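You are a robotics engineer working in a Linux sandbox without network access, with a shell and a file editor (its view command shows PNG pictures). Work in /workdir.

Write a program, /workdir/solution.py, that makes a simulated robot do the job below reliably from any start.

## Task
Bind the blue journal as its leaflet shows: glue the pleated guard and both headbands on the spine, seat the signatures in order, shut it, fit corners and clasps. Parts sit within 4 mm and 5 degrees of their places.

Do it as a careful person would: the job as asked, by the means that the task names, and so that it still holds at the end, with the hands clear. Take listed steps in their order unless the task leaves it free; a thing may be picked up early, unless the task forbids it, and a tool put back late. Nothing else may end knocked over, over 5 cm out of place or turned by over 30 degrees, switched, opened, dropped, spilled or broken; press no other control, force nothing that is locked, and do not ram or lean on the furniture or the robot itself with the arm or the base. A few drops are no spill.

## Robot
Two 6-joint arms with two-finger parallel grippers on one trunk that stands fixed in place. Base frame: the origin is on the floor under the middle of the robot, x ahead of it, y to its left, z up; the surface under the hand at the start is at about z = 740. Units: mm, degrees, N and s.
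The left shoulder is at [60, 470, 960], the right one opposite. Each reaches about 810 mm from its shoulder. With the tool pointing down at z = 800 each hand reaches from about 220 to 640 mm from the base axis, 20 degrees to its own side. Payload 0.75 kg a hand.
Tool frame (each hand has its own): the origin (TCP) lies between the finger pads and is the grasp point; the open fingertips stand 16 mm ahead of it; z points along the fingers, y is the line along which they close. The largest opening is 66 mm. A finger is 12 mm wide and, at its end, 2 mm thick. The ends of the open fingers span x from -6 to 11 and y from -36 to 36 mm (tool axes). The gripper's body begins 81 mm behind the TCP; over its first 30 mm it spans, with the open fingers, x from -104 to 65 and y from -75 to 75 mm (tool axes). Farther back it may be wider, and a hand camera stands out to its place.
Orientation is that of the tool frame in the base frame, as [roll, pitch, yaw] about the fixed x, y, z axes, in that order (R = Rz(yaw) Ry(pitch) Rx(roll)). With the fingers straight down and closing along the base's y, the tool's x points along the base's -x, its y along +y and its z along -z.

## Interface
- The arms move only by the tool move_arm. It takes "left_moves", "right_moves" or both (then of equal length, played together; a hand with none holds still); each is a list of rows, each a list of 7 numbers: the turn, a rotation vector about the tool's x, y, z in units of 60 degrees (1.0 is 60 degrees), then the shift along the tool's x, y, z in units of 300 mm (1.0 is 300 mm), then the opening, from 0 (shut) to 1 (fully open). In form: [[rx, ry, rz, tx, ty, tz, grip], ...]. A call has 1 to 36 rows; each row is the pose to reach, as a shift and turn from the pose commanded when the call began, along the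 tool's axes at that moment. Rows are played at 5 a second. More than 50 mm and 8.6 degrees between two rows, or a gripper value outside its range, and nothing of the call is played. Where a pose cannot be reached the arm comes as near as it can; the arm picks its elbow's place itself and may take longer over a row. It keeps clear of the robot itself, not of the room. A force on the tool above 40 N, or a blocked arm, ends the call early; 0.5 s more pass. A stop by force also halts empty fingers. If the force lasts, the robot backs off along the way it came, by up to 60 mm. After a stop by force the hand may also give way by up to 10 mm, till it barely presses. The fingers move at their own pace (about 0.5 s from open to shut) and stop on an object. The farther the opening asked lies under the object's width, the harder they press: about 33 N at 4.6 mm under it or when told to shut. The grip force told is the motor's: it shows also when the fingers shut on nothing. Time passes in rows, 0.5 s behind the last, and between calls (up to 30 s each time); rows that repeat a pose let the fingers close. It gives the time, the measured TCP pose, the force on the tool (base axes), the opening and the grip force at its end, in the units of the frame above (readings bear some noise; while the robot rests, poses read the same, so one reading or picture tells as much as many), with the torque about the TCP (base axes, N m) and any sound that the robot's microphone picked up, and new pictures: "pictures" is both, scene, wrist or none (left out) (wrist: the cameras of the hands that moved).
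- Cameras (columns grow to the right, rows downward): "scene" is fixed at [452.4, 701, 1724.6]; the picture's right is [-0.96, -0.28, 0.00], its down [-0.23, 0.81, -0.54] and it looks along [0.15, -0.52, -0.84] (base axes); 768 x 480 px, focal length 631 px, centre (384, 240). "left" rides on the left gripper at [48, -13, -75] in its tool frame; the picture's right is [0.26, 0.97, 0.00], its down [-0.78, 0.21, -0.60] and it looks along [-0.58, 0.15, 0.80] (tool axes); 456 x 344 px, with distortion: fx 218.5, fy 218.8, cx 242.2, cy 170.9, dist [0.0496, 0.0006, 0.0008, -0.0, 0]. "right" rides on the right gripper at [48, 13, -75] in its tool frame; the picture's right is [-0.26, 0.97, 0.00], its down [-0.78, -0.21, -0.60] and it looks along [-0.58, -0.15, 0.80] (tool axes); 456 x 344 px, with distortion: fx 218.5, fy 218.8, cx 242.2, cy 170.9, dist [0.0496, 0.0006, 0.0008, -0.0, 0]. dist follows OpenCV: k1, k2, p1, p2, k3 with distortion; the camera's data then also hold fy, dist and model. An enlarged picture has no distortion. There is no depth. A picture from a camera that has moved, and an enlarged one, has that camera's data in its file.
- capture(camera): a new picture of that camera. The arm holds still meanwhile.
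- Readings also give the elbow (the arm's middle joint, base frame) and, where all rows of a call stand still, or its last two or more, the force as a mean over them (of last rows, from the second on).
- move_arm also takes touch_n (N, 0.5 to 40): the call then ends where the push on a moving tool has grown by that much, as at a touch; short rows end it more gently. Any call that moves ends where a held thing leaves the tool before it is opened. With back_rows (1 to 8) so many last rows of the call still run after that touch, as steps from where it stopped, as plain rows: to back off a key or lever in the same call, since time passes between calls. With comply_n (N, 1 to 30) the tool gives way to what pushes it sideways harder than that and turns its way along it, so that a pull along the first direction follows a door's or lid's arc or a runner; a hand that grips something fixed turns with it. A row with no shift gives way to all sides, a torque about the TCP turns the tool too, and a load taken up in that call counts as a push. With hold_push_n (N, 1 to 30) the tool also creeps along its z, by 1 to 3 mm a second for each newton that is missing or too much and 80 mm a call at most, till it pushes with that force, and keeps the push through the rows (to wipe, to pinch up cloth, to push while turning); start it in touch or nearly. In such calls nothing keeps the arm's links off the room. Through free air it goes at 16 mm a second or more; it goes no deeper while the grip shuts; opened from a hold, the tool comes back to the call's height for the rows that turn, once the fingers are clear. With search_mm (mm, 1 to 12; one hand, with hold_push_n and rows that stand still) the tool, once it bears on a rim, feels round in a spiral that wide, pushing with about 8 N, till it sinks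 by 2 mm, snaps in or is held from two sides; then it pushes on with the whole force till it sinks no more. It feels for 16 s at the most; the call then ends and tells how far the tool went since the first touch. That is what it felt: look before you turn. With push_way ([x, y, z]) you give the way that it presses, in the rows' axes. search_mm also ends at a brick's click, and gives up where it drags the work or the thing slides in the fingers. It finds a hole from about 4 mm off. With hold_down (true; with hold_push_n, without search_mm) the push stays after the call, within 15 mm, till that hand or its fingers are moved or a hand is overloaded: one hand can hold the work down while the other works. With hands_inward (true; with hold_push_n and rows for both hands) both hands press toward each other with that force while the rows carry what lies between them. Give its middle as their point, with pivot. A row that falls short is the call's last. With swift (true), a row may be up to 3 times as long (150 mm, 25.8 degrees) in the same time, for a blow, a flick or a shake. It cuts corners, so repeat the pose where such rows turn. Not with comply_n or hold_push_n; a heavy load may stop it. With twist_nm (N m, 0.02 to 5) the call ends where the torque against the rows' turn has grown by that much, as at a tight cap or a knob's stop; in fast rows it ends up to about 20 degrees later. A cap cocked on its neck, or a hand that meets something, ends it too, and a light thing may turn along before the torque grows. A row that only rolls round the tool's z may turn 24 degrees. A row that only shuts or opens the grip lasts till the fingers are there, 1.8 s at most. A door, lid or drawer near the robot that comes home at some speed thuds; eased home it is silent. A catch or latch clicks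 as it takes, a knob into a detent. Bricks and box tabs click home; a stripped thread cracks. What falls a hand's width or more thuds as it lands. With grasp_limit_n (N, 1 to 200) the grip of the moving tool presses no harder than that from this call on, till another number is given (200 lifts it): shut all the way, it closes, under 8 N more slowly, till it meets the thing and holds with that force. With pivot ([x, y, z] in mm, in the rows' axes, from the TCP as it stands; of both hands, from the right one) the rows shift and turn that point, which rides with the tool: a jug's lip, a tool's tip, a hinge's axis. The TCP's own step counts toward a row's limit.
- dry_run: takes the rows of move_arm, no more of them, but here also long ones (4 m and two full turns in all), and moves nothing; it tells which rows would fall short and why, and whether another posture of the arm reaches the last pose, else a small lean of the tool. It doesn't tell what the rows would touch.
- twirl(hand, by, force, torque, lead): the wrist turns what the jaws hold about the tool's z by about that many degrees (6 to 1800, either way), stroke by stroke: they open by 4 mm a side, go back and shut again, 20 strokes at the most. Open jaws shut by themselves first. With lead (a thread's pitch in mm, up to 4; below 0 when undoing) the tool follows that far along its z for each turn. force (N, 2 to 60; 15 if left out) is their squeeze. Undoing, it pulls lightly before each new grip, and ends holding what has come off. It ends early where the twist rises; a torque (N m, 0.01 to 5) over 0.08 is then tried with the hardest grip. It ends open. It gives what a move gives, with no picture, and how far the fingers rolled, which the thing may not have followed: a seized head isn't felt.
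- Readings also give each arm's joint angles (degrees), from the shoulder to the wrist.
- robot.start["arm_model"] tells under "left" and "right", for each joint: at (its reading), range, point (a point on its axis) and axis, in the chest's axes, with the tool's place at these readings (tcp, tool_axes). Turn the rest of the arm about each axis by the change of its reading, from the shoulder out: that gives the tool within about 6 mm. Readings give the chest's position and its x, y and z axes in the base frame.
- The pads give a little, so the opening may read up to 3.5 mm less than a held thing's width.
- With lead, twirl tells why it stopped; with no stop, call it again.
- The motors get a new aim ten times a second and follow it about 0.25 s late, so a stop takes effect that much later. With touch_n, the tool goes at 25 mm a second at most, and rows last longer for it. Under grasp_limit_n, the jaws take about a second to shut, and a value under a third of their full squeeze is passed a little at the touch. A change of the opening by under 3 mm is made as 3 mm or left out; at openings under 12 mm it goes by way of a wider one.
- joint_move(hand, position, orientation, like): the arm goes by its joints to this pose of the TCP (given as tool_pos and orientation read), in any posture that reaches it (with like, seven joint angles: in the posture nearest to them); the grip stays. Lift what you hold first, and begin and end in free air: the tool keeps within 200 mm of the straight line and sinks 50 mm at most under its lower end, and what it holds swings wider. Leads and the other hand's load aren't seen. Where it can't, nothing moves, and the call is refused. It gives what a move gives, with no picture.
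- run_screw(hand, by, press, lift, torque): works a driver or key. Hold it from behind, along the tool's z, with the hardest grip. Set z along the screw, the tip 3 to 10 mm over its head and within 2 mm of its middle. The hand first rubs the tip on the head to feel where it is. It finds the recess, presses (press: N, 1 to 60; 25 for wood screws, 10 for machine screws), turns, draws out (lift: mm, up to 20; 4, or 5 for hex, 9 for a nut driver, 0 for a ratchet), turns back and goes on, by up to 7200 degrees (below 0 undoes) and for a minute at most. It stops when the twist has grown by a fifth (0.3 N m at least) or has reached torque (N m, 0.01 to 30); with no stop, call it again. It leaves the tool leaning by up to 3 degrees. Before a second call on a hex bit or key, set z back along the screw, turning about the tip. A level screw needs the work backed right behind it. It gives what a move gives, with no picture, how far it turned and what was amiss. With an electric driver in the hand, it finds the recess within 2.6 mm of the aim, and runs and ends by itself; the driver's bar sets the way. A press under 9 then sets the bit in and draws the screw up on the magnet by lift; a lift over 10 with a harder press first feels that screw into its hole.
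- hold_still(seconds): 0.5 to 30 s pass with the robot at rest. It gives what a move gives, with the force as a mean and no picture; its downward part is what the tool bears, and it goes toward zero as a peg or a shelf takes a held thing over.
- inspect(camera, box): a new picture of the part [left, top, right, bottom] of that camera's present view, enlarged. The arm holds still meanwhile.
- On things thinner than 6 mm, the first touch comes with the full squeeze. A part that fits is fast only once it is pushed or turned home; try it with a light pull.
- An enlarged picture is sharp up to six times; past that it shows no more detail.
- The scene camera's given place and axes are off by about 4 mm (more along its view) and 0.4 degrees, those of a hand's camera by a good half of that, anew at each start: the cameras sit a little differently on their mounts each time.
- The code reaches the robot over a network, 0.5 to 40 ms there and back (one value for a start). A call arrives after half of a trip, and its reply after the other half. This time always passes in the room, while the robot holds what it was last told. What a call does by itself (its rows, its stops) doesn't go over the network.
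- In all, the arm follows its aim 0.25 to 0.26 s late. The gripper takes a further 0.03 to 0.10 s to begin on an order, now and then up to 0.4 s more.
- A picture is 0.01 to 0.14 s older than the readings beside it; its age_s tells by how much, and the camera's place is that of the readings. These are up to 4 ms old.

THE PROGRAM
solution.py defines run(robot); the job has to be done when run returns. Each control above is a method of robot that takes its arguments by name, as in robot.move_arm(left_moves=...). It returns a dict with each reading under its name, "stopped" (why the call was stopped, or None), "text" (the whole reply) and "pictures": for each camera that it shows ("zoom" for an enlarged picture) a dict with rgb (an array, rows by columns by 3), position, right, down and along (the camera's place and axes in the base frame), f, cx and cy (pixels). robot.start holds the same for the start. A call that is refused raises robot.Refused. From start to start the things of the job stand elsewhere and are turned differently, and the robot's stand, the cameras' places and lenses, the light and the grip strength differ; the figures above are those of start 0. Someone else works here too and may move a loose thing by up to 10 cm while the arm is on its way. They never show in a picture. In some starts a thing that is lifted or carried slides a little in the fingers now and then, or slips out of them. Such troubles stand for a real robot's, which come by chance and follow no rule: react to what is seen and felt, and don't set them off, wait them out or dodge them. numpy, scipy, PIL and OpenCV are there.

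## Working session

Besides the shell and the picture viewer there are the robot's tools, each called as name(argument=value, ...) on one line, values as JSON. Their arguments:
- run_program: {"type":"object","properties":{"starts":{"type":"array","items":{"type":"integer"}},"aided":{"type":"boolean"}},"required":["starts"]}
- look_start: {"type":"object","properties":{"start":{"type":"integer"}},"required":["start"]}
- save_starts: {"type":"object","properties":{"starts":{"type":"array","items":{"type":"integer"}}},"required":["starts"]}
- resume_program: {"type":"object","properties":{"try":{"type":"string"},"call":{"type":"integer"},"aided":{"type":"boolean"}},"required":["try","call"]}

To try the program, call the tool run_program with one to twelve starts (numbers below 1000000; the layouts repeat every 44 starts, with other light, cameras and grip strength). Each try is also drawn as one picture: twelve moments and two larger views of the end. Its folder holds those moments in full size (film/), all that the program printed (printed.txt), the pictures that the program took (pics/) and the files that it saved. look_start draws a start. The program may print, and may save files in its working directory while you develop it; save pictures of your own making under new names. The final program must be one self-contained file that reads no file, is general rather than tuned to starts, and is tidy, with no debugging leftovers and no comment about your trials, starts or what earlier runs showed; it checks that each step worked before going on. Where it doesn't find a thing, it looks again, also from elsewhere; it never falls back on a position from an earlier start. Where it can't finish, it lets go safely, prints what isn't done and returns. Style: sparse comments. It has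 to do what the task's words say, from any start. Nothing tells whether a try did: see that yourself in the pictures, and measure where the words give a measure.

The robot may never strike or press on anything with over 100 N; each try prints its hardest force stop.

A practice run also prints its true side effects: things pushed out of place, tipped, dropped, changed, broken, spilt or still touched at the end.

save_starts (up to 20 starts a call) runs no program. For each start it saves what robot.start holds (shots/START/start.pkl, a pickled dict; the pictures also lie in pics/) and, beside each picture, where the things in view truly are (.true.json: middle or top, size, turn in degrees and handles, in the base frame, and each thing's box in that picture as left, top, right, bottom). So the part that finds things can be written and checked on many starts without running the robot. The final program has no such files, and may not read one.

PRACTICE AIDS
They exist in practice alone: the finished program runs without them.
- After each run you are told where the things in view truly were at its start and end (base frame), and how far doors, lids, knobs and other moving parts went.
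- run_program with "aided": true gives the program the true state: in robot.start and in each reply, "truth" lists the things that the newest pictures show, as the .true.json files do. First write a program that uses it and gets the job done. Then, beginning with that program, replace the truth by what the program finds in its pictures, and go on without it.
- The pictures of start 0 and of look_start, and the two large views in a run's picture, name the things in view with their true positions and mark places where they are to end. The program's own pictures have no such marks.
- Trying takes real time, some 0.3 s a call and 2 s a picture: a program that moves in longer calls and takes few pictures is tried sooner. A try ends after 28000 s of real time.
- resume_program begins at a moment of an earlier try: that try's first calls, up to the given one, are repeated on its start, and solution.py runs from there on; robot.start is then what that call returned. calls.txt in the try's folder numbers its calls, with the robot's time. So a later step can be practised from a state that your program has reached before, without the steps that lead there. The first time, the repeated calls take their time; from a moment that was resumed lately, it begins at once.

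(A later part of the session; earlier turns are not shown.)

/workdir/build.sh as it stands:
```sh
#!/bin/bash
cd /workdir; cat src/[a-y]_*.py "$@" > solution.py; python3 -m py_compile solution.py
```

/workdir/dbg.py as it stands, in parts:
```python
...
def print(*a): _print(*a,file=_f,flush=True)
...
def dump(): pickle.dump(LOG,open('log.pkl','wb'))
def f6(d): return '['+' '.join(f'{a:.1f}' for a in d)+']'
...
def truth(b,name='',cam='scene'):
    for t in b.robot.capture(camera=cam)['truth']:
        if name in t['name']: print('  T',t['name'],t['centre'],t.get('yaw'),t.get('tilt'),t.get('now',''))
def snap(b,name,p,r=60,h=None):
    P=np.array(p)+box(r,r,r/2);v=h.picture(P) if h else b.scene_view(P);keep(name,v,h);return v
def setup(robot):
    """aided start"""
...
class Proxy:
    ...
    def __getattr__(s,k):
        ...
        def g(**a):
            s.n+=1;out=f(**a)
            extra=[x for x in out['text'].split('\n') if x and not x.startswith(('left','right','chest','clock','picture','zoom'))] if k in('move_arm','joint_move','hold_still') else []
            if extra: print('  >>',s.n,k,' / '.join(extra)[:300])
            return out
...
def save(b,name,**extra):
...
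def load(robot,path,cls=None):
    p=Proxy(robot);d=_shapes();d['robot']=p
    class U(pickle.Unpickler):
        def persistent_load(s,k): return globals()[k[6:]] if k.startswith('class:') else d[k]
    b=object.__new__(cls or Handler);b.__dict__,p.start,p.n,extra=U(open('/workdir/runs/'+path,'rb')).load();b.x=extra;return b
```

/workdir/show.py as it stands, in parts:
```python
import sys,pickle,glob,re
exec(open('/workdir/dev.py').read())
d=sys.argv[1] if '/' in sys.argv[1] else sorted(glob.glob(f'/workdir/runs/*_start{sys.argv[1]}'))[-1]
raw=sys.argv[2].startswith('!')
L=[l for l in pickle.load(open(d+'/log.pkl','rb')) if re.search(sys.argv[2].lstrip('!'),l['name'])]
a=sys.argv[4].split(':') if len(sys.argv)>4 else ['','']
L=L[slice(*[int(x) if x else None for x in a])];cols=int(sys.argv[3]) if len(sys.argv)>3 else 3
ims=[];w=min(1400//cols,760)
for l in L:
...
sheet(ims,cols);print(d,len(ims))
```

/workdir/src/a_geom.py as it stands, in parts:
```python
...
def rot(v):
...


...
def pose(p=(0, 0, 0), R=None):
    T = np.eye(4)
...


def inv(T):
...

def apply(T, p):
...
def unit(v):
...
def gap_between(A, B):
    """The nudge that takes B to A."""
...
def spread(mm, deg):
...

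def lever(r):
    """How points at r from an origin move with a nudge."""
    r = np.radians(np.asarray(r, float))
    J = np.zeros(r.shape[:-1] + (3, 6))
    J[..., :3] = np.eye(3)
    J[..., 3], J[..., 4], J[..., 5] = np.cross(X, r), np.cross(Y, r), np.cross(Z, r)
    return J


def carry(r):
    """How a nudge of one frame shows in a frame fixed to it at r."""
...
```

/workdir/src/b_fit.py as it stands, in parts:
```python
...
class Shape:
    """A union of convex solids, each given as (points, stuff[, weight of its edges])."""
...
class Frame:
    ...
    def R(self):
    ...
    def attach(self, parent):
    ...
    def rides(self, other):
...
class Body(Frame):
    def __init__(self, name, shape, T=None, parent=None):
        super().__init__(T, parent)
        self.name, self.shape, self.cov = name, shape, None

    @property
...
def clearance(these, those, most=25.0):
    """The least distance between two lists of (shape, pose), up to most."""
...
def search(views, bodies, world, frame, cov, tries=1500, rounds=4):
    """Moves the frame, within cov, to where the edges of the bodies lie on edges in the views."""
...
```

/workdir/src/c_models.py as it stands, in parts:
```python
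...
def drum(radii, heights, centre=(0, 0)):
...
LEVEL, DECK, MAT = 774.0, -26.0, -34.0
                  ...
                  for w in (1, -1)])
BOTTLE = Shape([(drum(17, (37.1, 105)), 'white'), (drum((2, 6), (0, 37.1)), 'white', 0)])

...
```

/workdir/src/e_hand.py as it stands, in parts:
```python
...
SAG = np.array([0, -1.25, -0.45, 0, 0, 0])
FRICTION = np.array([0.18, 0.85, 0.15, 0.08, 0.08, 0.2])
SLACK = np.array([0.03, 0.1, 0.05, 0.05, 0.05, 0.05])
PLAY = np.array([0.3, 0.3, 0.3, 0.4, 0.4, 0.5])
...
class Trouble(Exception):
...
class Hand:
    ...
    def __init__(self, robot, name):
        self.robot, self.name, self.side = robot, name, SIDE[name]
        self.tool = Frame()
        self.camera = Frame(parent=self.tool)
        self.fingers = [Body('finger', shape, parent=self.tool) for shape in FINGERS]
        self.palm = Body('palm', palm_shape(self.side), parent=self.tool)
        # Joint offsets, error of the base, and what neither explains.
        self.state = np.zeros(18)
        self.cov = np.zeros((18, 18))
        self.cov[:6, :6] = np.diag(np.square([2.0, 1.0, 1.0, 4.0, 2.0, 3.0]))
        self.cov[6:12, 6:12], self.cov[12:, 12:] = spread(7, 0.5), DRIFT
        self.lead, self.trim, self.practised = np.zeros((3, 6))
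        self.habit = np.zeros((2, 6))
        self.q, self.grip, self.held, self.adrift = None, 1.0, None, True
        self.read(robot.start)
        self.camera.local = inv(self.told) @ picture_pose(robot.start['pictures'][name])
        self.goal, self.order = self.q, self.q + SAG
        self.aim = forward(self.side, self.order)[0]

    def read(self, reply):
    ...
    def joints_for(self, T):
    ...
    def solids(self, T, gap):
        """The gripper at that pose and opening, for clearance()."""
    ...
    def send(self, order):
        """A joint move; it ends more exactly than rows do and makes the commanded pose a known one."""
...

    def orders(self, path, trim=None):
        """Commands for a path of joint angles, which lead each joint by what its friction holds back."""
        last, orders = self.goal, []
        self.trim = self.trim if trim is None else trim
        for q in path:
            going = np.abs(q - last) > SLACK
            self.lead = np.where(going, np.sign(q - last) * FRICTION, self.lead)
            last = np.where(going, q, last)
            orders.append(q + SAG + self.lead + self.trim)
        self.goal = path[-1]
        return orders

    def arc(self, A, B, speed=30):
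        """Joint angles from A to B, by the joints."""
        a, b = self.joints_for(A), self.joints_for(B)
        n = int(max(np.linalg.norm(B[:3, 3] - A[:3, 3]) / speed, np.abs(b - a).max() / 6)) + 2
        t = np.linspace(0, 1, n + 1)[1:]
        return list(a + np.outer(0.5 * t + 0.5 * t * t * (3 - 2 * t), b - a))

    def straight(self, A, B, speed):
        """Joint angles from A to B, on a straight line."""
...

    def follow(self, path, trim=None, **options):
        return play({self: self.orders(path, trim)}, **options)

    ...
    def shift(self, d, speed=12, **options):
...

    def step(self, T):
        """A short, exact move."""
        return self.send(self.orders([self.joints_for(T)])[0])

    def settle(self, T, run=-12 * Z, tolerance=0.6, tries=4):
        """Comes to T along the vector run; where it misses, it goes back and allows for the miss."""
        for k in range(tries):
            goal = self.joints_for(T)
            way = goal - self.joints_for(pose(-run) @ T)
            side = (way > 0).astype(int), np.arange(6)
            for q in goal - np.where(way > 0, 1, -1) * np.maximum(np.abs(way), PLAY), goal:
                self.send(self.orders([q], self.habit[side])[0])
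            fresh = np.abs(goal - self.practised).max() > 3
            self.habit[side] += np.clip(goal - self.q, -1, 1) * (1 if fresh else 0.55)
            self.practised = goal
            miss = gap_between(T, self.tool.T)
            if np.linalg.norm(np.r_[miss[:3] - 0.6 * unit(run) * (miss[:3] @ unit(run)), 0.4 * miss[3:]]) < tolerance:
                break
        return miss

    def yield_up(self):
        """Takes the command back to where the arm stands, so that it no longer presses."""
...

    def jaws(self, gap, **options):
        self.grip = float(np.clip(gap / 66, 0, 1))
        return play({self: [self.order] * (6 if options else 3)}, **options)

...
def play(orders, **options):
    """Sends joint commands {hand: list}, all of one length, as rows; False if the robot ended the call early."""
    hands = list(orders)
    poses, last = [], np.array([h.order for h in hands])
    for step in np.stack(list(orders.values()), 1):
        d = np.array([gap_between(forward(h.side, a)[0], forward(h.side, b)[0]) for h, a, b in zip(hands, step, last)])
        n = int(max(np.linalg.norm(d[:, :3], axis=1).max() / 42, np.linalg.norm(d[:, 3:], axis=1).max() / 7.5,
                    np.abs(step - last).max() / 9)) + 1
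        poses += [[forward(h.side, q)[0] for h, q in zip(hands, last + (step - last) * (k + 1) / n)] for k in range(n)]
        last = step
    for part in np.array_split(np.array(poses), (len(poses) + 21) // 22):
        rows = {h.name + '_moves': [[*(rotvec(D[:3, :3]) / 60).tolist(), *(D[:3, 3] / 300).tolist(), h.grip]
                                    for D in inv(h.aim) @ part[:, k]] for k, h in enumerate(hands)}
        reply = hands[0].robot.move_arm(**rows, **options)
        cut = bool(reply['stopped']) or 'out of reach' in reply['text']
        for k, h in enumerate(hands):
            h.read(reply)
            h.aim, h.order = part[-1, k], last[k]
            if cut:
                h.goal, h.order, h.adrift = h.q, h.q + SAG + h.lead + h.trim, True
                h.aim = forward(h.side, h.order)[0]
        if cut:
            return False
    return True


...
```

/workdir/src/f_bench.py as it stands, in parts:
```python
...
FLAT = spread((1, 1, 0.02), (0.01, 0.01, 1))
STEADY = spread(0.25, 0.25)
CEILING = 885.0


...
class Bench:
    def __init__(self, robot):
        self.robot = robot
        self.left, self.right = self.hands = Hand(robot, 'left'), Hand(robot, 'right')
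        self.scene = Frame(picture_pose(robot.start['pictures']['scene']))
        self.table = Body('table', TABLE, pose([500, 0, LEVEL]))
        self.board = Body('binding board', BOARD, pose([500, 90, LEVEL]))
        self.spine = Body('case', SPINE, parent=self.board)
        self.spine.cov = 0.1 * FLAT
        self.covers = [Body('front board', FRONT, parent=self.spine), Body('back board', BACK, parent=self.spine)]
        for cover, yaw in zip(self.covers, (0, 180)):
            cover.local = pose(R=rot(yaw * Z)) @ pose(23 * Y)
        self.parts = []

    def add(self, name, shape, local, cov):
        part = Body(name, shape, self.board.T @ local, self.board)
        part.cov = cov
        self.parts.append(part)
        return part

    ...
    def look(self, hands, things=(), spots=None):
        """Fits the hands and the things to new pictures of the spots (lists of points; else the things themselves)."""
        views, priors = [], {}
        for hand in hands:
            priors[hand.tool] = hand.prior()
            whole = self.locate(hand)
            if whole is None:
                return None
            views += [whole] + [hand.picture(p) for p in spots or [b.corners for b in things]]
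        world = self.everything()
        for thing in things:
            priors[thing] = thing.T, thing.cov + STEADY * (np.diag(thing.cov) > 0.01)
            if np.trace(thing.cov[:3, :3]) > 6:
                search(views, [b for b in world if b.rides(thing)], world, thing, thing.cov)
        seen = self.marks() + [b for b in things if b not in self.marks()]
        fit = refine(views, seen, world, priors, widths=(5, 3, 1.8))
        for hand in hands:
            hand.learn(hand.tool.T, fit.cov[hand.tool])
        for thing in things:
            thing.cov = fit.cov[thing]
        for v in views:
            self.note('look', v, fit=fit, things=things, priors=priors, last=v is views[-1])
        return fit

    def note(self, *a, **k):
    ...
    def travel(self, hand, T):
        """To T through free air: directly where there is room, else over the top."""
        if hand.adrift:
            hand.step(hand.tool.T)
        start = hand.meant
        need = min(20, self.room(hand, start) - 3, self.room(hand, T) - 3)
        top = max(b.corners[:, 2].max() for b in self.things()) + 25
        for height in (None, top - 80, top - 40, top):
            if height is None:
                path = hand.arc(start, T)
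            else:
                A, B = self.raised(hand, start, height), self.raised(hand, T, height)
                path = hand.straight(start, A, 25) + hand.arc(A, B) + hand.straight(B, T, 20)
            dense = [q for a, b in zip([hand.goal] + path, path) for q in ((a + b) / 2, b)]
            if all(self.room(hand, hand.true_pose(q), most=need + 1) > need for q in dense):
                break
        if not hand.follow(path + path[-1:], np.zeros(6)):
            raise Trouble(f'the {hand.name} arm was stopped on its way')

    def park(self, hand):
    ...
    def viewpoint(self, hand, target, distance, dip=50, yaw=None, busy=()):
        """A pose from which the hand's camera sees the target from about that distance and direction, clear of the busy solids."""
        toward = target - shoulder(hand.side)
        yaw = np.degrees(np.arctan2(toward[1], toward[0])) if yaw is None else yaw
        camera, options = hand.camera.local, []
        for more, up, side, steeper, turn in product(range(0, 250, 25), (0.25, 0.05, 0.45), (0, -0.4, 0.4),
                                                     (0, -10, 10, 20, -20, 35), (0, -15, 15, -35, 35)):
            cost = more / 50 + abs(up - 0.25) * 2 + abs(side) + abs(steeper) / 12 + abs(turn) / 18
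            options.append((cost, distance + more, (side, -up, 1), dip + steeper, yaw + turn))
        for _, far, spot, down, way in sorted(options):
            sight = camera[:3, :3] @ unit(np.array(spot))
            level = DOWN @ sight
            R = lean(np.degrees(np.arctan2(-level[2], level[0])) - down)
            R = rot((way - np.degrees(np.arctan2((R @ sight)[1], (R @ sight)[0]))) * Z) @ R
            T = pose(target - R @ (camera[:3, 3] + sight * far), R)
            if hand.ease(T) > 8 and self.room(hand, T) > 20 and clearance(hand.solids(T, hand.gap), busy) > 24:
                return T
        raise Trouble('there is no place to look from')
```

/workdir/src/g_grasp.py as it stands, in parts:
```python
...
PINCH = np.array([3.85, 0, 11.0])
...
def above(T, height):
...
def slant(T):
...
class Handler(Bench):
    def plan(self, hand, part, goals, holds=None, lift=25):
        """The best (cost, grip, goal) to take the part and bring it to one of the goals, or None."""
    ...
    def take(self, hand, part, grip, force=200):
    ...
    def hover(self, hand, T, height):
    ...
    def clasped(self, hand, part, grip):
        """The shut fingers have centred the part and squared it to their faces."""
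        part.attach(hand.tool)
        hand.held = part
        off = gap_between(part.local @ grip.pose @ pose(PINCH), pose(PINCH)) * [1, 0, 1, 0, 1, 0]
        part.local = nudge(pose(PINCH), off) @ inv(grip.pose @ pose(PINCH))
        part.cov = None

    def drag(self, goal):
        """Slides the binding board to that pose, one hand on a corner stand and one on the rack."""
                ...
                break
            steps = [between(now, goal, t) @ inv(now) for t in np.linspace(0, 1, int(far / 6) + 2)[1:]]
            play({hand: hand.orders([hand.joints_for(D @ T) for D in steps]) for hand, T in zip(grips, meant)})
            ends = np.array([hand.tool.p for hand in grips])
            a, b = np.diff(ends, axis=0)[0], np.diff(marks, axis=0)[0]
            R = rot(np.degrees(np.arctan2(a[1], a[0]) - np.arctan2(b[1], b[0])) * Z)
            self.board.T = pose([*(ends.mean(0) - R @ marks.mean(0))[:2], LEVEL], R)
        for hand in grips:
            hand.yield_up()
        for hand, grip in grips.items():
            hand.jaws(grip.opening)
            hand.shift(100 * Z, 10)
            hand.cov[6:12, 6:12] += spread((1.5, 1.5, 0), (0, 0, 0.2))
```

View /workdir/v/m.png

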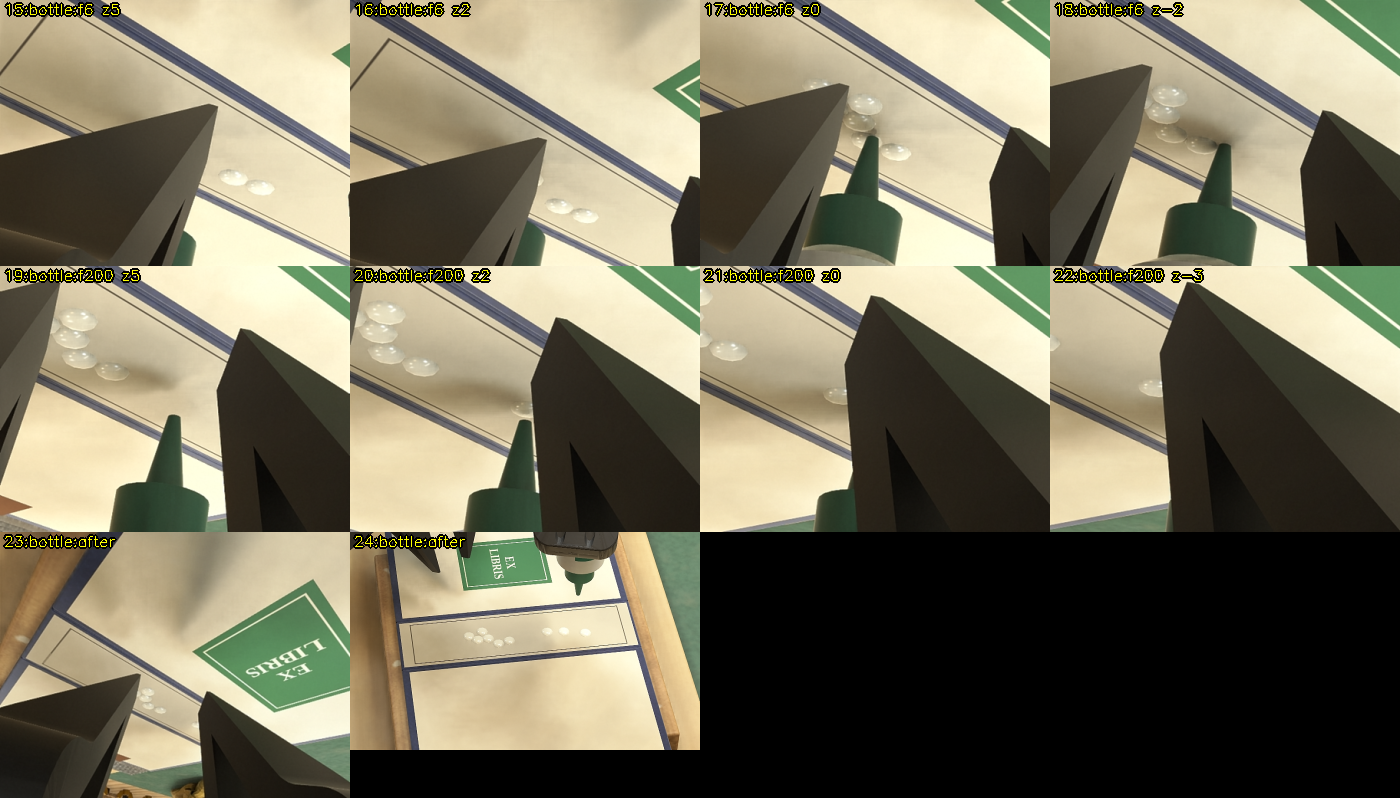

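```bash
cd /workdir && sed -n '58,64p;79,92p' runs/020_start7/calls.txt | cut -c1-150
```

```text
58 68.4 s move_arm
59 71.1 s move_arm
60 73.1 s move_arm
61 75.0 s move_arm
62 77.9 s move_arm
63 82.1 s move_arm
64 82.2 s inspect
79 103.8 s move_arm
80 108.3 s move_arm
81 108.3 s inspect
82 110.8 s move_arm
83 111.9 s move_arm
84 112.7 s joint_move
85 113.5 s joint_move
86 114.2 s joint_move
87 115.0 s joint_move
88 116.5 s hold_still
89 116.5 s inspect
90 117.5 s move_arm
91 119.2 s move_arm
92 120.0 s joint_move
```

```bash
cd /workdir && python3 - <<'E'
s=open('dbg.py').read()
s=s.replace("            s.n+=1;out=f(**a)\n","""            try: out=f(**a)
            except s.Refused as e: print('  >> REFUSED',k,str(e)[:300]);raise
            s.n+=1
""")
open('dbg.py','w').write(s)
p='src/e_hand.py';s=open(p).read()
s=s.replace('''        last, orders = self.goal, []
        self.trim = self.trim if trim is None else trim
        for q in path:
            going = np.abs(q - last) > SLACK
            self.lead = np.where(going, np.sign(q - last) * FRICTION, self.lead)
            last = np.where(going, q, last)
            orders.append(q + SAG + self.lead + self.trim)
''','''        last, orders = self.goal, []
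        self.trim = self.trim if trim is None else trim
        for q in path:
            going = np.abs(q - last) > SLACK
            self.lead = np.where(going, np.sign(q - last) * FRICTION, self.lead)
            last = np.where(going, q, last)
            if not orders:
                orders.append(self.goal + SAG + 0.8 * self.lead + self.trim)
            orders.append(q + SAG + self.lead + self.trim)
''')
s=s.replace('''    def step(self, T):
        """A short, exact move."""
        return self.send(self.orders([self.joints_for(T)])[0])
''','''    def step(self, T, trim=None):
        """A short, exact move, to a pose or to joint angles; joints that turn back take up their friction first."""
        lead = self.lead
        ready, order = self.orders([T if T.ndim == 1 else self.joints_for(T)], trim)
        if np.abs(self.lead - lead)[:3].max() > 0.5:
            self.send(ready)
        return self.send(order)
''')
s=s.replace('''            for q in goal - np.where(way > 0, 1, -1) * np.maximum(np.abs(way), PLAY), goal:
                self.send(self.orders([q], self.habit[side])[0])
''','''            start = goal - np.where(way > 0, 1, -1) * np.maximum(np.abs(way), PLAY)
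            self.follow(list(np.linspace(self.goal, start, int(np.abs(start - self.goal).max() / 0.8) + 3)[1:]), self.habit[side])
            self.step(goal)
''')
open(p,'w').write(s)
E
cat > e.py <<'E'
def run(robot):
  try:
    b=load(robot,'020_start7/ck_overspine.pkl');l,r=b.hands;grip=b.x['grip'];goal=b.x['goal'];robot=b.robot
    T=pose(-40*X)@goal@grip.pose
    for k in range(5):
        P=pose([25*k,0,10])@T
        for j in range(3): m=r.settle(P,tries=1);print(k,f6(m),r.goal-r.q,r.trim,np.sign(r.lead))
        r.step(above(P,-8));print('   step',f6(gap_between(above(P,-8),r.tool.T)))
        r.step(above(P,4));print('   up',f6(gap_between(above(P,4),r.tool.T)))
    r.shift(30*Z);snap(b,'after',b.spine.p,60)
  finally: dump()
E
./build.sh dbg.py e.py
```

```text
(no output)
```

resume_program(try="020_start7", call=81, aided=true)

```text
start 7: the program ran to its end; ended at 176 s after 83 calls; force stops 0; side effects: nozzle glue is still touched; picture: runs/021_start7/film.png
truly, at the start (base frame, mm): pleated guard middle [527.0, -120.0, 757.0], turned -88.0 degrees; striped headband middle [575.0, -311.0, 756.0], turned 160.0 degrees; striped headband middle [530.0, -205.0, 756.0], turned -174.0 degrees; red tabbed signature middle [492.0, 339.0, 800.0], turned -90.0 degrees; yellow tabbed signature middle [492.0, 263.0, 800.0], turned -90.0 degrees; green tabbed signature middle [492.0, 415.0, 800.0], turned -90.0 degrees; blue tabbed signature middle [492.0, 301.0, 800.0], turned -90.0 degrees; purple tabbed signature middle [492.0, 377.0, 800.0], turned -90.0 degrees; brass corner middle [442.0, -220.0, 776.0], turned -90.0 degrees; brass corner middle [373.0, -220.0, 776.0], turned 90.0 degrees; brass corner middle [442.0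, -280.0, 776.0], turned -90.0 degrees; brass corner middle [373.0, -280.0, 776.0], turned 90.0 degrees; brass clasp middle [407.0, -135.0, 760.0], turned -86.0 degrees; brass clasp middle [357.0, -135.0, 760.0], turned -95.0 degrees; case front board middle [502.0, 144.0, 772.0], turned to -0.0 degrees (shut 90.0, open 0.0); blue journal case middle [502.0, 65.0, 772.0], turned -90.0 degrees
truly, at the end (base frame, mm): pleated guard middle [477.0, -215.0, 757.0], turned -88.0 degrees; striped headband middle [480.0, -300.0, 756.0], turned -174.0 degrees; red tabbed signature middle [441.0, 244.0, 800.0], turned -90.0 degrees; yellow tabbed signature middle [441.0, 168.0, 800.0], turned -90.0 degrees; green tabbed signature middle [441.0, 318.0, 801.0], turned -90.0 degrees; blue tabbed signature middle [441.0, 206.0, 800.0], turned -90.0 degrees; purple tabbed signature middle [441.0, 279.0, 800.0], turned -90.0 degrees; brass corner middle [392.0, -315.0, 776.0], turned -90.0 degrees; brass corner middle [323.0, -315.0, 776.0], turned 90.0 degrees; brass corner middle [392.0, -375.0, 776.0], turned -90.0 degrees; brass corner middle [323.0, -375.0, 776.0], turned 90.0 degrees; brass clasp middle [357.0, -230.0, 760.0], turned -86.0 degrees; brass clasp middle [307.0, -230.0, 760.0], turned -95.0 degrees; nozzle glue bottle middle [508.0, -35.0, 883.0], turned 60.0 degrees; case front board middle [451.0, 49.0, 772.0], turned to -0.0 degrees (shut 90.0, open 0.0); blue journal case middle [452.0, -30.0, 772.0], turned -90.0 degrees
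truly, parts that move: case front board turns from 90 (shut) to 0 (open) degrees: -0 at the start, -0 to -0 on the way, -0 at the end; case back board turns from 90 (shut) to 0 (open) degrees: -0 at the start, -0 to -0 on the way, -0 at the end
```

```bash
cd /workdir && ./lg 7; ls runs | tail -2
```

```text
0 [-5.1 4.4 0.5 0.3 0.3 0.9] [ 0.51  0.01 -0.1   0.59  0.09 -0.56] [-0.08  0.19  0.17 -0.19 -0.05  0.08] [ 1.  1.  1.  1. -1. -1.]
0 [-4.6 2.8 -1.2 -0.1 -0.2 1.0] [ 0.63 -0.08  0.38 -0.21 -0.33 -0.37] [ 0.42  0.2   0.08  0.4   0.04 -0.48] [ 1.  1.  1.  1. -1. -1.]
0 [-4.1 4.0 0.0 0.2 -0.3 0.9] [ 0.62 -0.08  0.17 -0.05 -0.36 -0.26] [ 0.77  0.15  0.29  0.29 -0.14 -0.68] [ 1.  1.  1.  1. -1. -1.]
   step [-5.6 3.4 -1.6 -0.0 -0.1 0.9]
   up [-2.4 6.3 9.9 0.8 -0.7 0.7]
  >> REFUSED joint_move it found no way there; nothing moved
1 [8.2 -5.8 1.3 0.1 0.1 -1.5] [-1.03  0.04 -0.31  0.05  0.2   0.53] [ 1.11  0.11  0.38  0.26 -0.33 -0.82] [ 1.  1.  1.  1. -1. -1.]
  >> REFUSED joint_move it found no way there; nothing moved
  >> REFUSED joint_move it found no way there; nothing moved
1 [2.2 -1.4 0.9 0.1 -0.1 -0.3] [-0.25 -0.11  0.05 -0.03 -0.12  0.03] [ 0.11  0.14  0.07  0.32 -0.14 -0.3 ] [ 1.  1.  1.  1. -1. -1.]
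  >> REFUSED joint_move it found no way there; nothing moved
  >> REFUSED joint_move it found no way there; nothing moved
1 [0.9 -1.2 1.2 0.1 0.1 -0.2] [-0.17 -0.16  0.07  0.09  0.09  0.04] [-0.03  0.08  0.09  0.3  -0.21 -0.28] [ 1.  1.  1.  1. -1. -1.]
  >> REFUSED joint_move it found no way there; nothing moved
   step [0.9 -1.1 0.7 0.0 0.1 -0.2]
  >> REFUSED joint_move it found no way there; nothing moved
  >> REFUSED joint_move it found no way there; nothing moved
   up [2.8 -0.3 6.4 0.2 -0.3 -0.4]
  >> REFUSED joint_move it found no way there; nothing moved
2 [0.5 0.2 0.4 -0.1 0.1 -0.1] [-0.02  0.25 -0.56 -0.03  0.47  0.08] [-0.12 -0.01  0.13  0.35 -0.16 -0.26] [ 1.  1.  1.  1. -1. -1.]
  >> REFUSED joint_move it found no way there; nothing moved
  >> REFUSED joint_move it found no way there; nothing moved
2 [0.3 -0.4 -0.3 0.1 -0.0 -0.4] [-0.06 -0.14  0.34  0.03 -0.34  0.27] [-0.15  0.25 -0.44  0.31  0.32 -0.18] [ 1.  1.  1.  1. -1. -1.]
  >> REFUSED joint_move it found no way there; nothing moved
  >> REFUSED joint_move it found no way there; nothing moved
2 [-1.0 -0.4 -0.2 -0.2 -0.2 0.1] [ 0.13 -0.23  0.46 -0.27 -0.21  0.07] [-0.18  0.17 -0.25  0.33  0.13 -0.03] [ 1.  1.  1.  1. -1. -1.]
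  >> REFUSED joint_move it found no way there; nothing moved
   step [-0.8 -0.4 0.8 -0.2 -0.2 0.0]
  >> REFUSED joint_move it found no way there; nothing moved
  >> REFUSED joint_move it found no way there; nothing moved
   up [0.3 0.8 6.4 0.3 -0.7 0.1]
  >> REFUSED joint_move it found no way there; nothing moved
3 [-0.2 -0.0 0.5 0.1 0.0 -0.1] [-0.02 -0.17  0.23  0.09 -0.14  0.04] [-0.11  0.04  0.    0.18  0.01  0.01] [ 1.  1.  1.  1. -1. -1.]
  >> REFUSED joint_move it found no way there; nothing moved
  >> REFUSED joint_move it found no way there; nothing moved
3 [0.0 0.4 1.4 -0.2 -0.3 0.2] [ 0.12 -0.03 -0.23 -0.31  0.18 -0.07] [-0.12 -0.12  0.23  0.28 -0.13  0.05] [ 1.  1.  1.  1. -1. -1.]
  >> REFUSED joint_move it found no way there; nothing moved
  >> REFUSED joint_move it found no way there; nothing moved
3 [0.5 0.4 0.4 0.4 -0.2 0.1] [-0.05 -0.23  0.41  0.17 -0.54 -0.2 ] [-0.06 -0.14  0.11  0.11 -0.03  0.01] [ 1.  1.  1.  1. -1. -1.]
  >> REFUSED joint_move it found no way there; nothing moved
   step [0.3 -0.1 -0.4 0.1 0.0 -0.0]
  >> REFUSED joint_move it found no way there; nothing moved
  >> REFUSED joint_move it found no way there; nothing moved
   up [2.1 0.7 6.9 0.4 -0.5 -0.1]
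4 [0.5 0.7 5.8 0.2 -0.5 -0.0] [ 0.07 -0.45 -0.18 -0.17  0.13  0.11] [-0.09  0.    0.33  0.2  -0.33 -0.1 ] [ 1. -1.  1.  1. -1. -1.]
4 [0.4 0.2 0.2 0.3 0.0 0.1] [-0.11 -0.08  0.15  0.3  -0.23 -0.26] [-0.02 -0.45  0.15  0.03 -0.2   0.01] [ 1. -1.  1.  1. -1. -1.]
4 [-0.1 -0.1 -0.1 -0.0 -0.0 -0.0] [ 0.02 -0.08  0.17 -0.05 -0.1   0.03] [-0.08 -0.5   0.23  0.19 -0.32 -0.13] [ 1. -1.  1.  1. -1. -1.]
   step [-0.6 -0.5 -0.4 -0.1 0.0 0.0]
   up [-0.4 -1.2 -5.0 -0.4 0.3 -0.3]
020_start7
021_start7
```

```bash
cd /workdir
python3 - <<'E'
p='src/e_hand.py';s=open(p).read()
a=s.index('    def orders(');b=s.index('    def arc(')
s=s[:a]+'''    def orders(self, path):
        """Commands for a path of joint angles; each joint is led by what sag and friction hold back in its direction."""
        last, orders = self.goal, []
        for q in path:
            going = np.abs(q - last) > SLACK
            way = np.where(going, q > last, self.way)
            self.run = np.where(way == self.way, self.run, 0) + np.abs(q - last) * going
            before, self.way, last = self.lead, way, np.where(going, q, last)
            if not orders:
                orders.append(self.goal + 0.15 * before + 0.85 * self.lead)
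            orders.append(q + self.lead)
        self.goal = path[-1]
        return orders

    @property
    def lead(self):
        return self.leads[self.way, np.arange(6)]

    def adapt(self, gain):
        """Corrects the leads by the miss of a move that ended in free air."""
        miss = gain * np.clip(self.goal - self.q, -1, 1) * (self.run > 0.2)
        self.leads += 0.35 * miss
        self.leads[self.way, np.arange(6)] += 0.65 * miss

'''+s[b:]
a=s.index('    def follow(');b=s.index('    def jaws(')
s=s[:a]+'''    def follow(self, path, **options):
        return play({self: self.orders(path)}, **options)

    def line(self, T, speed=12, **options):
        return self.follow(self.straight(self.meant, T, speed), **options)

    def shift(self, d, speed=12, **options):
        return self.line(pose(d) @ self.meant, speed, **options)

    def step(self, T):
        """A short, exact move; joints that turn back take up their friction first."""
        lead = self.lead
        ready, order = self.orders([self.joints_for(T)])
        if np.abs(self.lead - lead)[:3].max() > 0.6:
            self.send(ready)
        return self.send(order)

    def settle(self, T, run=-12 * Z, tolerance=0.6, tries=4):
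        """Comes to T along the vector run; where it misses, it goes back and allows for the miss."""
        for _ in range(tries):
            goal = self.joints_for(T)
            way = goal - self.joints_for(pose(-run) @ T)
            start = goal - np.where(way > 0, 1, -1) * np.maximum(np.abs(way), PLAY)
            self.follow(list(np.linspace(self.goal, start, int(np.abs(start - self.goal).max() / 0.8) + 3)[1:]))
            self.adapt(0.2)
            self.step(T)
            self.adapt(0.9 if np.abs(goal - self.practised).max() > 3 else 0.55)
            self.practised = goal
            miss = gap_between(T, self.tool.T)
            if np.linalg.norm(np.r_[miss[:3] - 0.6 * unit(run) * (miss[:3] @ unit(run)), 0.4 * miss[3:]]) < tolerance:
                break
        return miss

    def relax(self):
        """Takes the command back to where the arm stands, so that it no longer presses."""
        self.goal, self.run = self.q, np.zeros(6)
        return play({self: [self.q + self.leads.mean(0)] * 2})

'''+s[b:]
s=s.replace("        self.lead, self.trim, self.practised = np.zeros((3, 6))\n        self.habit = np.zeros((2, 6))\n","        self.leads = np.array([SAG - FRICTION, SAG + FRICTION])\n        self.way, self.run, self.practised = np.zeros((3, 6), int)\n")
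s=s.replace("h.q + SAG + h.lead + h.trim","h.q + h.lead").replace("FRICTION = np.array([0.18, 0.85, 0.15, 0.08, 0.08, 0.2])","FRICTION = np.array([0.18, 0.9, 0.25, 0.08, 0.08, 0.2])")
open(p,'w').write(s)

p='src/f_bench.py';s=open(p).read()
s=s.replace('''        if not hand.follow(path + path[-1:], np.zeros(6)):
            raise Trouble(f'the {hand.name} arm was stopped on its way')
''','''        if not hand.follow(path + path[-1:]):
            raise Trouble(f'the {hand.name} arm was stopped on its way')
        hand.adapt(0.35)
''')
s=s.replace('''            priors[thing] = thing.T, thing.cov + STEADY * (np.diag(thing.cov) > 0.01)
            if np.trace(thing.cov[:3, :3]) > 6:
                search(views, [b for b in world if b.rides(thing)], world, thing, thing.cov)
''','''            priors[thing] = thing.T, turned(thing.cov + thing.play, thing.parent.R)
            if np.trace(priors[thing][1][:3, :3]) > 6:
                search(views, [b for b in world if b.rides(thing)], world, thing, priors[thing][1])
''').replace("            thing.cov = fit.cov[thing]\n","            thing.cov = turned(fit.cov[thing], thing.parent.R.T)\n")
s=s.replace("STEADY = spread(0.25, 0.25)\nCEILING = 885.0\n","")
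s=s.replace("        self.spine.cov = 0.1 * FLAT\n","        self.spine.cov = self.spine.play = 0.2 * FLAT\n").replace("        part.cov = cov\n","        part.cov, part.play = cov, 0.1 * FLAT\n")
s=s.replace("clearance(hand.solids(T, hand.gap), busy) > 24","clearance(hand.solids(T, hand.gap), busy, 75) > 74")
open(p,'w').write(s)
p='src/a_geom.py';s=open(p).read()
s=s.replace('''def lever(r):''','''def turned(cov, R):
    both = np.kron(np.eye(2), R)
    return both @ cov @ both.T


def lever(r):''')
open(p,'w').write(s)
p='src/b_fit.py';s=open(p).read()
s=s.replace("        self.name, self.shape, self.cov = name, shape, None\n","        self.name, self.shape = name, shape\n        # How unsure its pose is, in the parent's axes, and how much that grows from one look to the next.\n        self.cov = self.play = None\n")
open(p,'w').write(s)
p='src/c_models.py';s=open(p).read()
s=s.replace("BOTTLE = Shape([(drum(17, (37.1, 105)), 'white'), (drum((2, 6), (0, 37.1)), 'white', 0)])","BOTTLE = Shape([(drum((10, 17, 17), (31, 37, 105)), 'white'), (drum(9.5, (17, 31)), 'green'), (drum((1.3, 3.7), (0, 17)), 'green')])")
open(p,'w').write(s)
p='src/g_grasp.py';s=open(p).read()
s=s.replace("hand.yield_up()","hand.relax()")
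s=s.replace('''        part.cov = None
''','''        reach = carry(part.local[:3, 3] - PINCH)
        part.cov = reach @ spread((1, 0.3, 1), (0.7, 2, 0.7)) @ reach.T
        part.play = 0.25 * part.cov

    def bring(self, hand, goal, up, helpers=(), spots=None, run=-12 * Z, tolerance=0.6):
        """Brings what the hand holds to that height over its goal, a pose on the case."""
        part = hand.held
        target = lambda: self.spine.T @ goal @ inv(part.local)
        spots_now = lambda: spots and [apply(self.spine.T, p) for p in spots]
        self.travel(hand, self.hover(hand, target(), up + 35))
        self.look([hand, *helpers], [part, self.spine], spots_now() or [np.vstack([part.corners, apply(self.spine.T @ goal, part.shape.corners)])])
        self.travel(hand, pose(-run) @ above(target(), up))
        hand.settle(above(target(), up), run, tries=1)
        self.look([hand, *helpers], [part, self.spine], spots_now() or [part.corners])
        miss = hand.settle(above(target(), up), run, tolerance)
        self.note('bring', None, hand, miss=miss)
        return target()

    def release(self, hand, parent, gap, up=40):
        part, hand.held = hand.held, None
        part.attach(parent)
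        part.cov, part.play = spread(1, 1), spread(0.2, 0.2)
        hand.jaws(gap)
        hand.shift(up * Z, 8)
''')
open(p,'w').write(s)
E
cat > e.py <<'E'
def where(b,p): return f6(gap_between(inv(b.spine.T)@p.T,np.eye(4)))
def fit_on(b,h,part,goals,press=5,force=200,up=6,**k):
    cost,grip,goal=b.plan(h,part,[b.spine.T@g for g in goals]);print(part.name,'cost',round(cost,1),'slant',slant(part.T@grip.pose).round(),slant(goal@grip.pose).round(),grip.opening,apply(grip.pose,PINCH))
    goal=inv(b.spine.T)@goal
    b.take(h,part,grip,force);print(' gap',h.gap,h.squeeze);h.shift(35*Z,8)
    T=b.bring(h,goal,up,**k);h.step(above(T,.5));print(' down',where(b,part),h.force)
    h.line(above(T,-press),2);print(' pressed',where(b,part),h.force)
    return grip,T
def run(robot):
  try:
    b=setup(robot);l,r=b.hands;robot=b.robot
    TAG[0]='drag';b.drag(pose([452,-40,LEVEL]));b.park(l);b.park(r);save(b,'dragged')
    TAG[0]='bottle';home=b.bottle.local.copy()
    goals=[b.spine.T@pose([80,0,2],rot(a*Z)) for a in range(0,360,15)]
    cost,grip,goal=b.plan(r,b.bottle,goals,lift=50);R=goal[:3,:3];print('slant',slant(goal@grip.pose))
    b.take(r,b.bottle,grip,15);r.shift(50*Z,6)
    at=lambda p:pose(apply(b.spine.T,p),R)@inv(b.bottle.local)
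    b.bring(r,pose([-60,8,0],R),8)
    r.line(at([-60,8,-6]),2,touch_n=3);z=apply(inv(b.spine.T),b.bottle.p);print('touch',z,r.force);r.shift(12*Z);r.step(r.tool.T)
    for A,B in(([-65,8],[65,8]),([-65,-8],[65,-8]),([80,-12],[80,12]),([-80,-12],[-80,12])):
        A,B=np.array([*A,1.8]),np.array([*B,1.8]);run=5*unit(B-A)-5*Z
        b.travel(r,at(A+20*Z));m=r.settle(at(A+6*Z),run,.8,2);r.step(at(A));o=[apply(inv(b.spine.T),b.bottle.p)]
        n=int(np.linalg.norm(B-A)/20)+1
        for k in range(n): r.line(at(A+(B-A)*(k+1)/n),3);r.adapt(.4);o.append(apply(inv(b.spine.T),b.bottle.p))
        print('bead',*map(f6,o));r.shift(15*Z)
    print('clock',r.reply['clock'])
    T=b.board.T@home@inv(b.bottle.local);b.travel(r,above(T,60));b.look([r],[b.bottle]);T=b.board.T@home@inv(b.bottle.local)
    print(r.settle(above(T,40)));r.line(above(T,1),5);b.release(r,b.board,46,50);truth(b,'bottle')
    snap(b,'glued',b.spine.p,70);save(b,'glued')
    TAG[0]='guard';grip,T=fit_on(b,r,b.guard,[pose(),pose(R=rot(180*Z))],8);r.read(robot.hold_still(seconds=3));r.relax();b.release(r,b.spine,44);b.look([r],[b.guard,b.spine]);print(where(b,b.guard),'clock',r.reply['clock']);truth(b,'guard');save(b,'guard')
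    for band,x in zip(b.bands,(81,-80.5)):
        TAG[0]='band';grip,T=fit_on(b,r,band,[pose(x*X),pose(x*X,rot(180*Z))],6,up=21);r.read(robot.hold_still(seconds=3));r.relax();b.release(r,b.spine,44);b.look([r],[band,b.spine]);print(where(b,band),'clock',r.reply['clock'])
    b.park(r);truth(b,'band');snap(b,'done',b.spine.p,70);save(b,'bands')
  finally: dump()
E
./build.sh dbg.py e.py
```

```text
(no output)
```

run_program(starts=[7], aided=true)

```text
start 7: the program ran to its end; ended at 423 s after 323 calls; force stops 0; side effects: none; picture: runs/022_start7/film.png
truly, at the start (base frame, mm): pleated guard middle [527.0, -120.0, 757.0], turned -88.0 degrees; striped headband middle [575.0, -311.0, 756.0], turned 160.0 degrees; striped headband middle [530.0, -205.0, 756.0], turned -174.0 degrees; red tabbed signature middle [492.0, 339.0, 800.0], turned -90.0 degrees; yellow tabbed signature middle [492.0, 263.0, 800.0], turned -90.0 degrees; green tabbed signature middle [492.0, 415.0, 800.0], turned -90.0 degrees; blue tabbed signature middle [492.0, 301.0, 800.0], turned -90.0 degrees; purple tabbed signature middle [492.0, 377.0, 800.0], turned -90.0 degrees; brass corner middle [442.0, -220.0, 776.0], turned -90.0 degrees; brass corner middle [373.0, -220.0, 776.0], turned 90.0 degrees; brass corner middle [442.0, -280.0, 776.0], turned -90.0 degrees; brass corner middle [373.0, -280.0, 776.0], turned 90.0 degrees; brass clasp middle [407.0, -135.0, 760.0], turned -86.0 degrees; brass clasp middle [357.0, -135.0, 760.0], turned -95.0 degrees; case front board middle [502.0, 144.0, 772.0], turned to -0.0 degrees (shut 90.0, open 0.0); blue journal case middle [502.0, 65.0, 772.0], turned -90.0 degrees
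truly, at the end (base frame, mm): pleated guard middle [452.0, -28.0, 784.0], turned -90.0 degrees; striped headband middle [533.0, -38.0, 782.0], turned 89.0 degrees; striped headband middle [363.0, -26.0, 776.0], turned 90.0 degrees; red tabbed signature middle [442.0, 234.0, 800.0], turned -90.0 degrees; yellow tabbed signature middle [442.0, 158.0, 800.0], turned -90.0 degrees; green tabbed signature middle [441.0, 310.0, 800.0], turned -90.0 degrees; blue tabbed signature middle [442.0, 196.0, 800.0], turned -90.0 degrees; purple tabbed signature middle [441.0, 269.0, 800.0], turned -90.0 degrees; brass corner middle [392.0, -325.0, 776.0], turned -90.0 degrees; brass corner middle [323.0, -325.0, 776.0], turned 90.0 degrees; brass corner middle [393.0, -385.0, 776.0], turned -90.0 degrees; brass corner middle [324.0, -385.0, 776.0], turned 90.0 degrees; brass clasp middle [358.0, -240.0, 760.0], turned -86.0 degrees; brass clasp middle [308.0, -240.0, 760.0], turned -95.0 degrees; nozzle glue bottle middle [518.0, -375.0, 813.0], turned -90.0 degrees; case back board middle [453.0, -107.0, 772.0], turned to 0.0 degrees (shut 90.0, open 0.0)
truly, parts that move: case front board turns from 90 (shut) to 0 (open) degrees: -0 at the start, -0 to -0 on the way, -0 at the end; case back board turns from 90 (shut) to 0 (open) degrees: -0 at the start, -8.9 to -0 on the way, 0 at the end
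```

```bash
cd /workdir && ./lg 7 | tail -n +9
```

```text
  look9 drag 0.68 | tool [0.2 -0.0 0.1 -0.1 0.1 -0.3]
CHECKPOINT dragged call 59
slant 20.00000000015741
  look11 bottle 0.7 | tool [0.5 0.8 1.5 -0.1 0.1 -0.1] | bottle 0.85 [-0.2 0.2 -0.3 -0.0 0.2 0.0]
  look13 bottle 0.59 | tool [-0.2 0.2 -0.2 -0.1 0.1 0.0] | bottle 0.65 [0.1 -0.3 -0.2 -0.0 -0.0 0.0]
  take miss=[-0.7 0.0 -0.8 -0.3 0.0 -0.3] end=[-0.5 0.1 -0.9 -0.1 -0.0 0.2] up=8
  look15 bottle 0.85 | tool [-1.3 -1.1 0.0 0.2 -0.2 0.1] | bottle 0.74 [-1.4 -2.6 -1.1 -1.5 0.6 -0.7] | case 0.90 [-0.4 0.2 0.0 -0.0 -0.0 0.0]
  look17 bottle 0.84 | tool [-0.4 -0.3 0.0 0.1 -0.2 0.1] | bottle 0.75 [-0.7 -0.7 0.0 -0.5 0.1 -0.4] | case 0.90 [-0.1 0.1 -0.0 -0.0 -0.0 0.1]
  bring miss=[-0.1 0.1 -0.7 0.0 -0.1 0.1]
  >> 93 move_arm stopped in row 8 (right hand): the force on the tool changed by as much as was asked; the commanded pose now lies on the row's line, as far along as the tool got
touch [-60.02   9.46  -3.08] [0.2 1.2 0.9]
bead [-65.0 7.8 1.6] [-47.1 7.8 1.6] [-28.2 7.8 1.7] [-9.4 8.0 1.2] [8.2 7.8 1.0] [28.2 7.1 1.4] [46.6 7.2 0.9] [64.5 8.1 0.2]
bead [-65.0 -8.3 0.7] [-47.0 -7.6 1.1] [-27.9 -7.9 1.9] [-9.9 -7.7 1.5] [8.9 -9.0 -0.0] [28.2 -9.1 1.4] [45.9 -8.2 1.2] [64.7 -7.9 1.7]
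bead [79.3 -12.8 1.0] [79.4 0.2 0.9] [79.9 10.9 1.5]
bead [-82.6 -11.3 0.4] [-80.6 -0.7 1.0] [-80.7 12.0 0.9]
clock 203.7
  loc 18 right 0.54 [0.0 -1.2 0.9 0.2 0.1 -0.2]
  look19 bottle 0.59 | tool [0.3 -0.8 1.2 0.2 0.2 -0.0] | bottle 0.62 [0.2 0.6 0.5 0.2 -0.1 -0.0]
[-0.33 -0.01  0.26 -0.05  0.26  0.04]
  T nozzle glue bottle [518.0, -375.0, 813.0] -89.0 0 
CHECKPOINT glued call 167
guard cost 1.1 slant 0.0 0.0 49.4 [0. 0. 9.]
  look22 guard 0.76 | tool [-0.6 -0.2 -0.2 -0.0 -0.5 -0.1] | guard 0.77 [0.3 0.1 -0.1 0.0 -0.0 -0.1]
  look24 guard 0.75 | tool [-0.2 -0.4 -0.4 0.1 -0.0 -0.1] | guard 0.77 [-0.1 -0.1 -0.1 0.0 -0.0 -0.1]
  take miss=[0.4 -0.0 0.4 0.0 -0.1 0.1] end=[0.4 -0.2 -0.0 -0.0 -0.0 -0.0] up=8
 gap 36.3 33.0
  look26 guard 0.8 | tool [0.0 -0.1 -0.1 0.2 -0.1 -0.0] | guard 0.74 [-1.7 -0.4 0.2 -0.6 -1.2 -0.4] | case 0.00 [0.1 -0.3 -0.0 -0.0 0.0 -0.1]
  look28 guard 0.8 | tool [-0.2 -0.1 -0.1 -0.1 -0.0 0.0] | guard 0.73 [0.3 0.1 0.3 0.2 -0.1 0.1] | case 0.00 [-0.2 0.1 0.0 0.0 -0.0 0.0]
  bring miss=[0.5 -0.8 -1.0 -0.1 -0.1 -0.2]
 down [-0.4 0.9 2.0 0.3 -0.1 0.1] [-2.2 -2.   4.7]
 pressed [1.0 2.5 0.7 0.7 -0.5 -0.3] [-4.2 -5.  13.2]
  loc 29 right 0.87 [-3.2 -2.7 -0.4 0.1 -0.3 0.0]
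  look31 guard 0.83 | tool [-1.1 -1.2 -0.1 0.0 -0.0 -0.1] | guard 0.76 [-2.0 -0.2 -2.4 1.6 -0.2 0.1] | case 0.90 [1.9 1.4 0.0 0.0 -0.0 -0.2]
[-2.5 1.3 -1.3 2.4 -0.7 -0.0] clock 277.2
  T pleated guard [454.0, -37.0, 784.0] -90.0 1 
CHECKPOINT guard call 214
headband cost 6.5 slant 20.0 20.0 48 [0. 0. 9.]
  loc 32 right 0.61 [-0.5 0.3 -0.5 -0.1 -0.1 0.1]
  look33 band 0.64 | tool [-0.4 2.1 -0.8 -1.3 0.3 -0.1] | headband 0.64 [-0.0 0.1 0.0 0.1 -0.0 0.4]
  look35 band 0.52 | tool [0.3 0.3 -0.5 -1.1 0.1 -0.1] | headband 0.52 [-0.1 0.0 0.0 0.1 -0.0 0.2]
  take miss=[0.0 0.2 -0.5 -0.1 -0.0 0.2] end=[0.7 0.1 0.6 -0.2 -0.2 0.2] up=8
 gap 34.7 32.6
  look37 band 0.72 | tool [0.9 -0.8 -0.4 -0.6 -0.4 -0.6] | headband 0.72 [3.8 1.0 -0.5 -0.9 -5.2 0.0] | case 0.19 [2.0 0.3 0.0 0.0 0.0 0.1]
  loc 38 right 0.81 [-1.2 -3.9 -0.1 -0.2 0.1 -0.4]
  look39 band 0.68 | tool [-1.7 -2.4 0.1 0.0 -0.1 -0.2] | headband 0.73 [-1.4 1.5 1.4 0.1 -1.3 0.0] | case 0.53 [-0.1 1.5 -0.0 0.0 0.0 0.1]
  bring miss=[-1.4 -1.3 -29.2 -1.3 1.1 -0.0]
 down [81.4 0.5 23.7 1.1 1.3 -179.9] [-5.3 -6.   6.2]
 pressed [80.6 -3.3 8.0 1.0 -0.1 -179.6] [-9.3 -8.9 16.4]
  loc 40 right 0.44 [-3.4 1.7 0.7 -1.2 -0.0 -0.8]
[79.0 -4.7 9.1 0.3 -0.6 -180.0] clock 343.5
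headband cost 4448.2 slant 30.0 30.0 48 [1.5 0.  9. ]
  look42 band 0.55 | tool [0.2 -0.6 -0.4 1.5 0.3 -0.1] | headband 0.49 [0.0 0.4 0.0 -0.1 -0.0 0.2]
  look44 band 0.55 | tool [0.4 0.1 0.4 0.4 -0.2 -0.0] | headband 0.52 [-0.0 -0.2 0.0 -0.1 0.0 -0.1]
  take miss=[-0.8 -0.7 -0.7 0.0 0.3 0.2] end=[-1.1 -1.0 -0.6 -0.1 0.4 0.1] up=8
 gap 34.7 33.1
  loc 45 right 0.59 [4.7 -4.6 -1.2 -0.7 0.7 -0.1]
  look46 band 0.72 | tool [-1.1 -3.3 -1.9 0.3 0.4 -0.2] | headband 0.66 [-6.8 2.0 0.3 0.7 7.4 0.3] | case 0.89 [-5.3 2.9 0.0 0.0 -0.0 0.4]
  look48 band 0.68 | tool [-0.9 -0.7 0.1 0.0 0.2 -0.0] | headband 0.68 [-1.7 0.7 -1.4 -0.8 1.3 0.8] | case 0.87 [-0.8 0.6 0.0 0.0 -0.0 0.0]
  bring miss=[0.2 -0.3 -0.9 -0.2 0.3 -0.0]
 down [-80.1 2.1 18.1 0.1 -1.0 179.9] [-4.9 -9.7 22. ]
 pressed [-79.4 3.9 18.0 -0.1 -1.7 179.6] [-6.2 -9.2 27.7]
  loc 49 right 0.74 [-3.1 -4.7 0.2 -0.4 -0.9 0.7]
  look51 band 0.52 | tool [-0.9 -3.0 -0.2 0.3 -0.3 -0.2] | headband 0.19 [3.2 2.0 0.8 -0.5 0.0 -1.3] | case 0.89 [2.1 2.0 0.0 -0.0 0.0 -0.6]
[-77.6 5.7 23.7 -0.3 -1.7 179.0] clock 414.3
  T striped headband [533.0, -38.0, 782.0] 89.0 0 
  T striped headband [363.0, -26.0, 776.0] 90.0 111 
CHECKPOINT bands call 323
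```

```bash
cd /workdir && python3 show.py 7 '^(15|17|20|26|28|31|35|37|39|40|46|48|51|52):' 4
```

```text
/workdir/runs/022_start7 14
```

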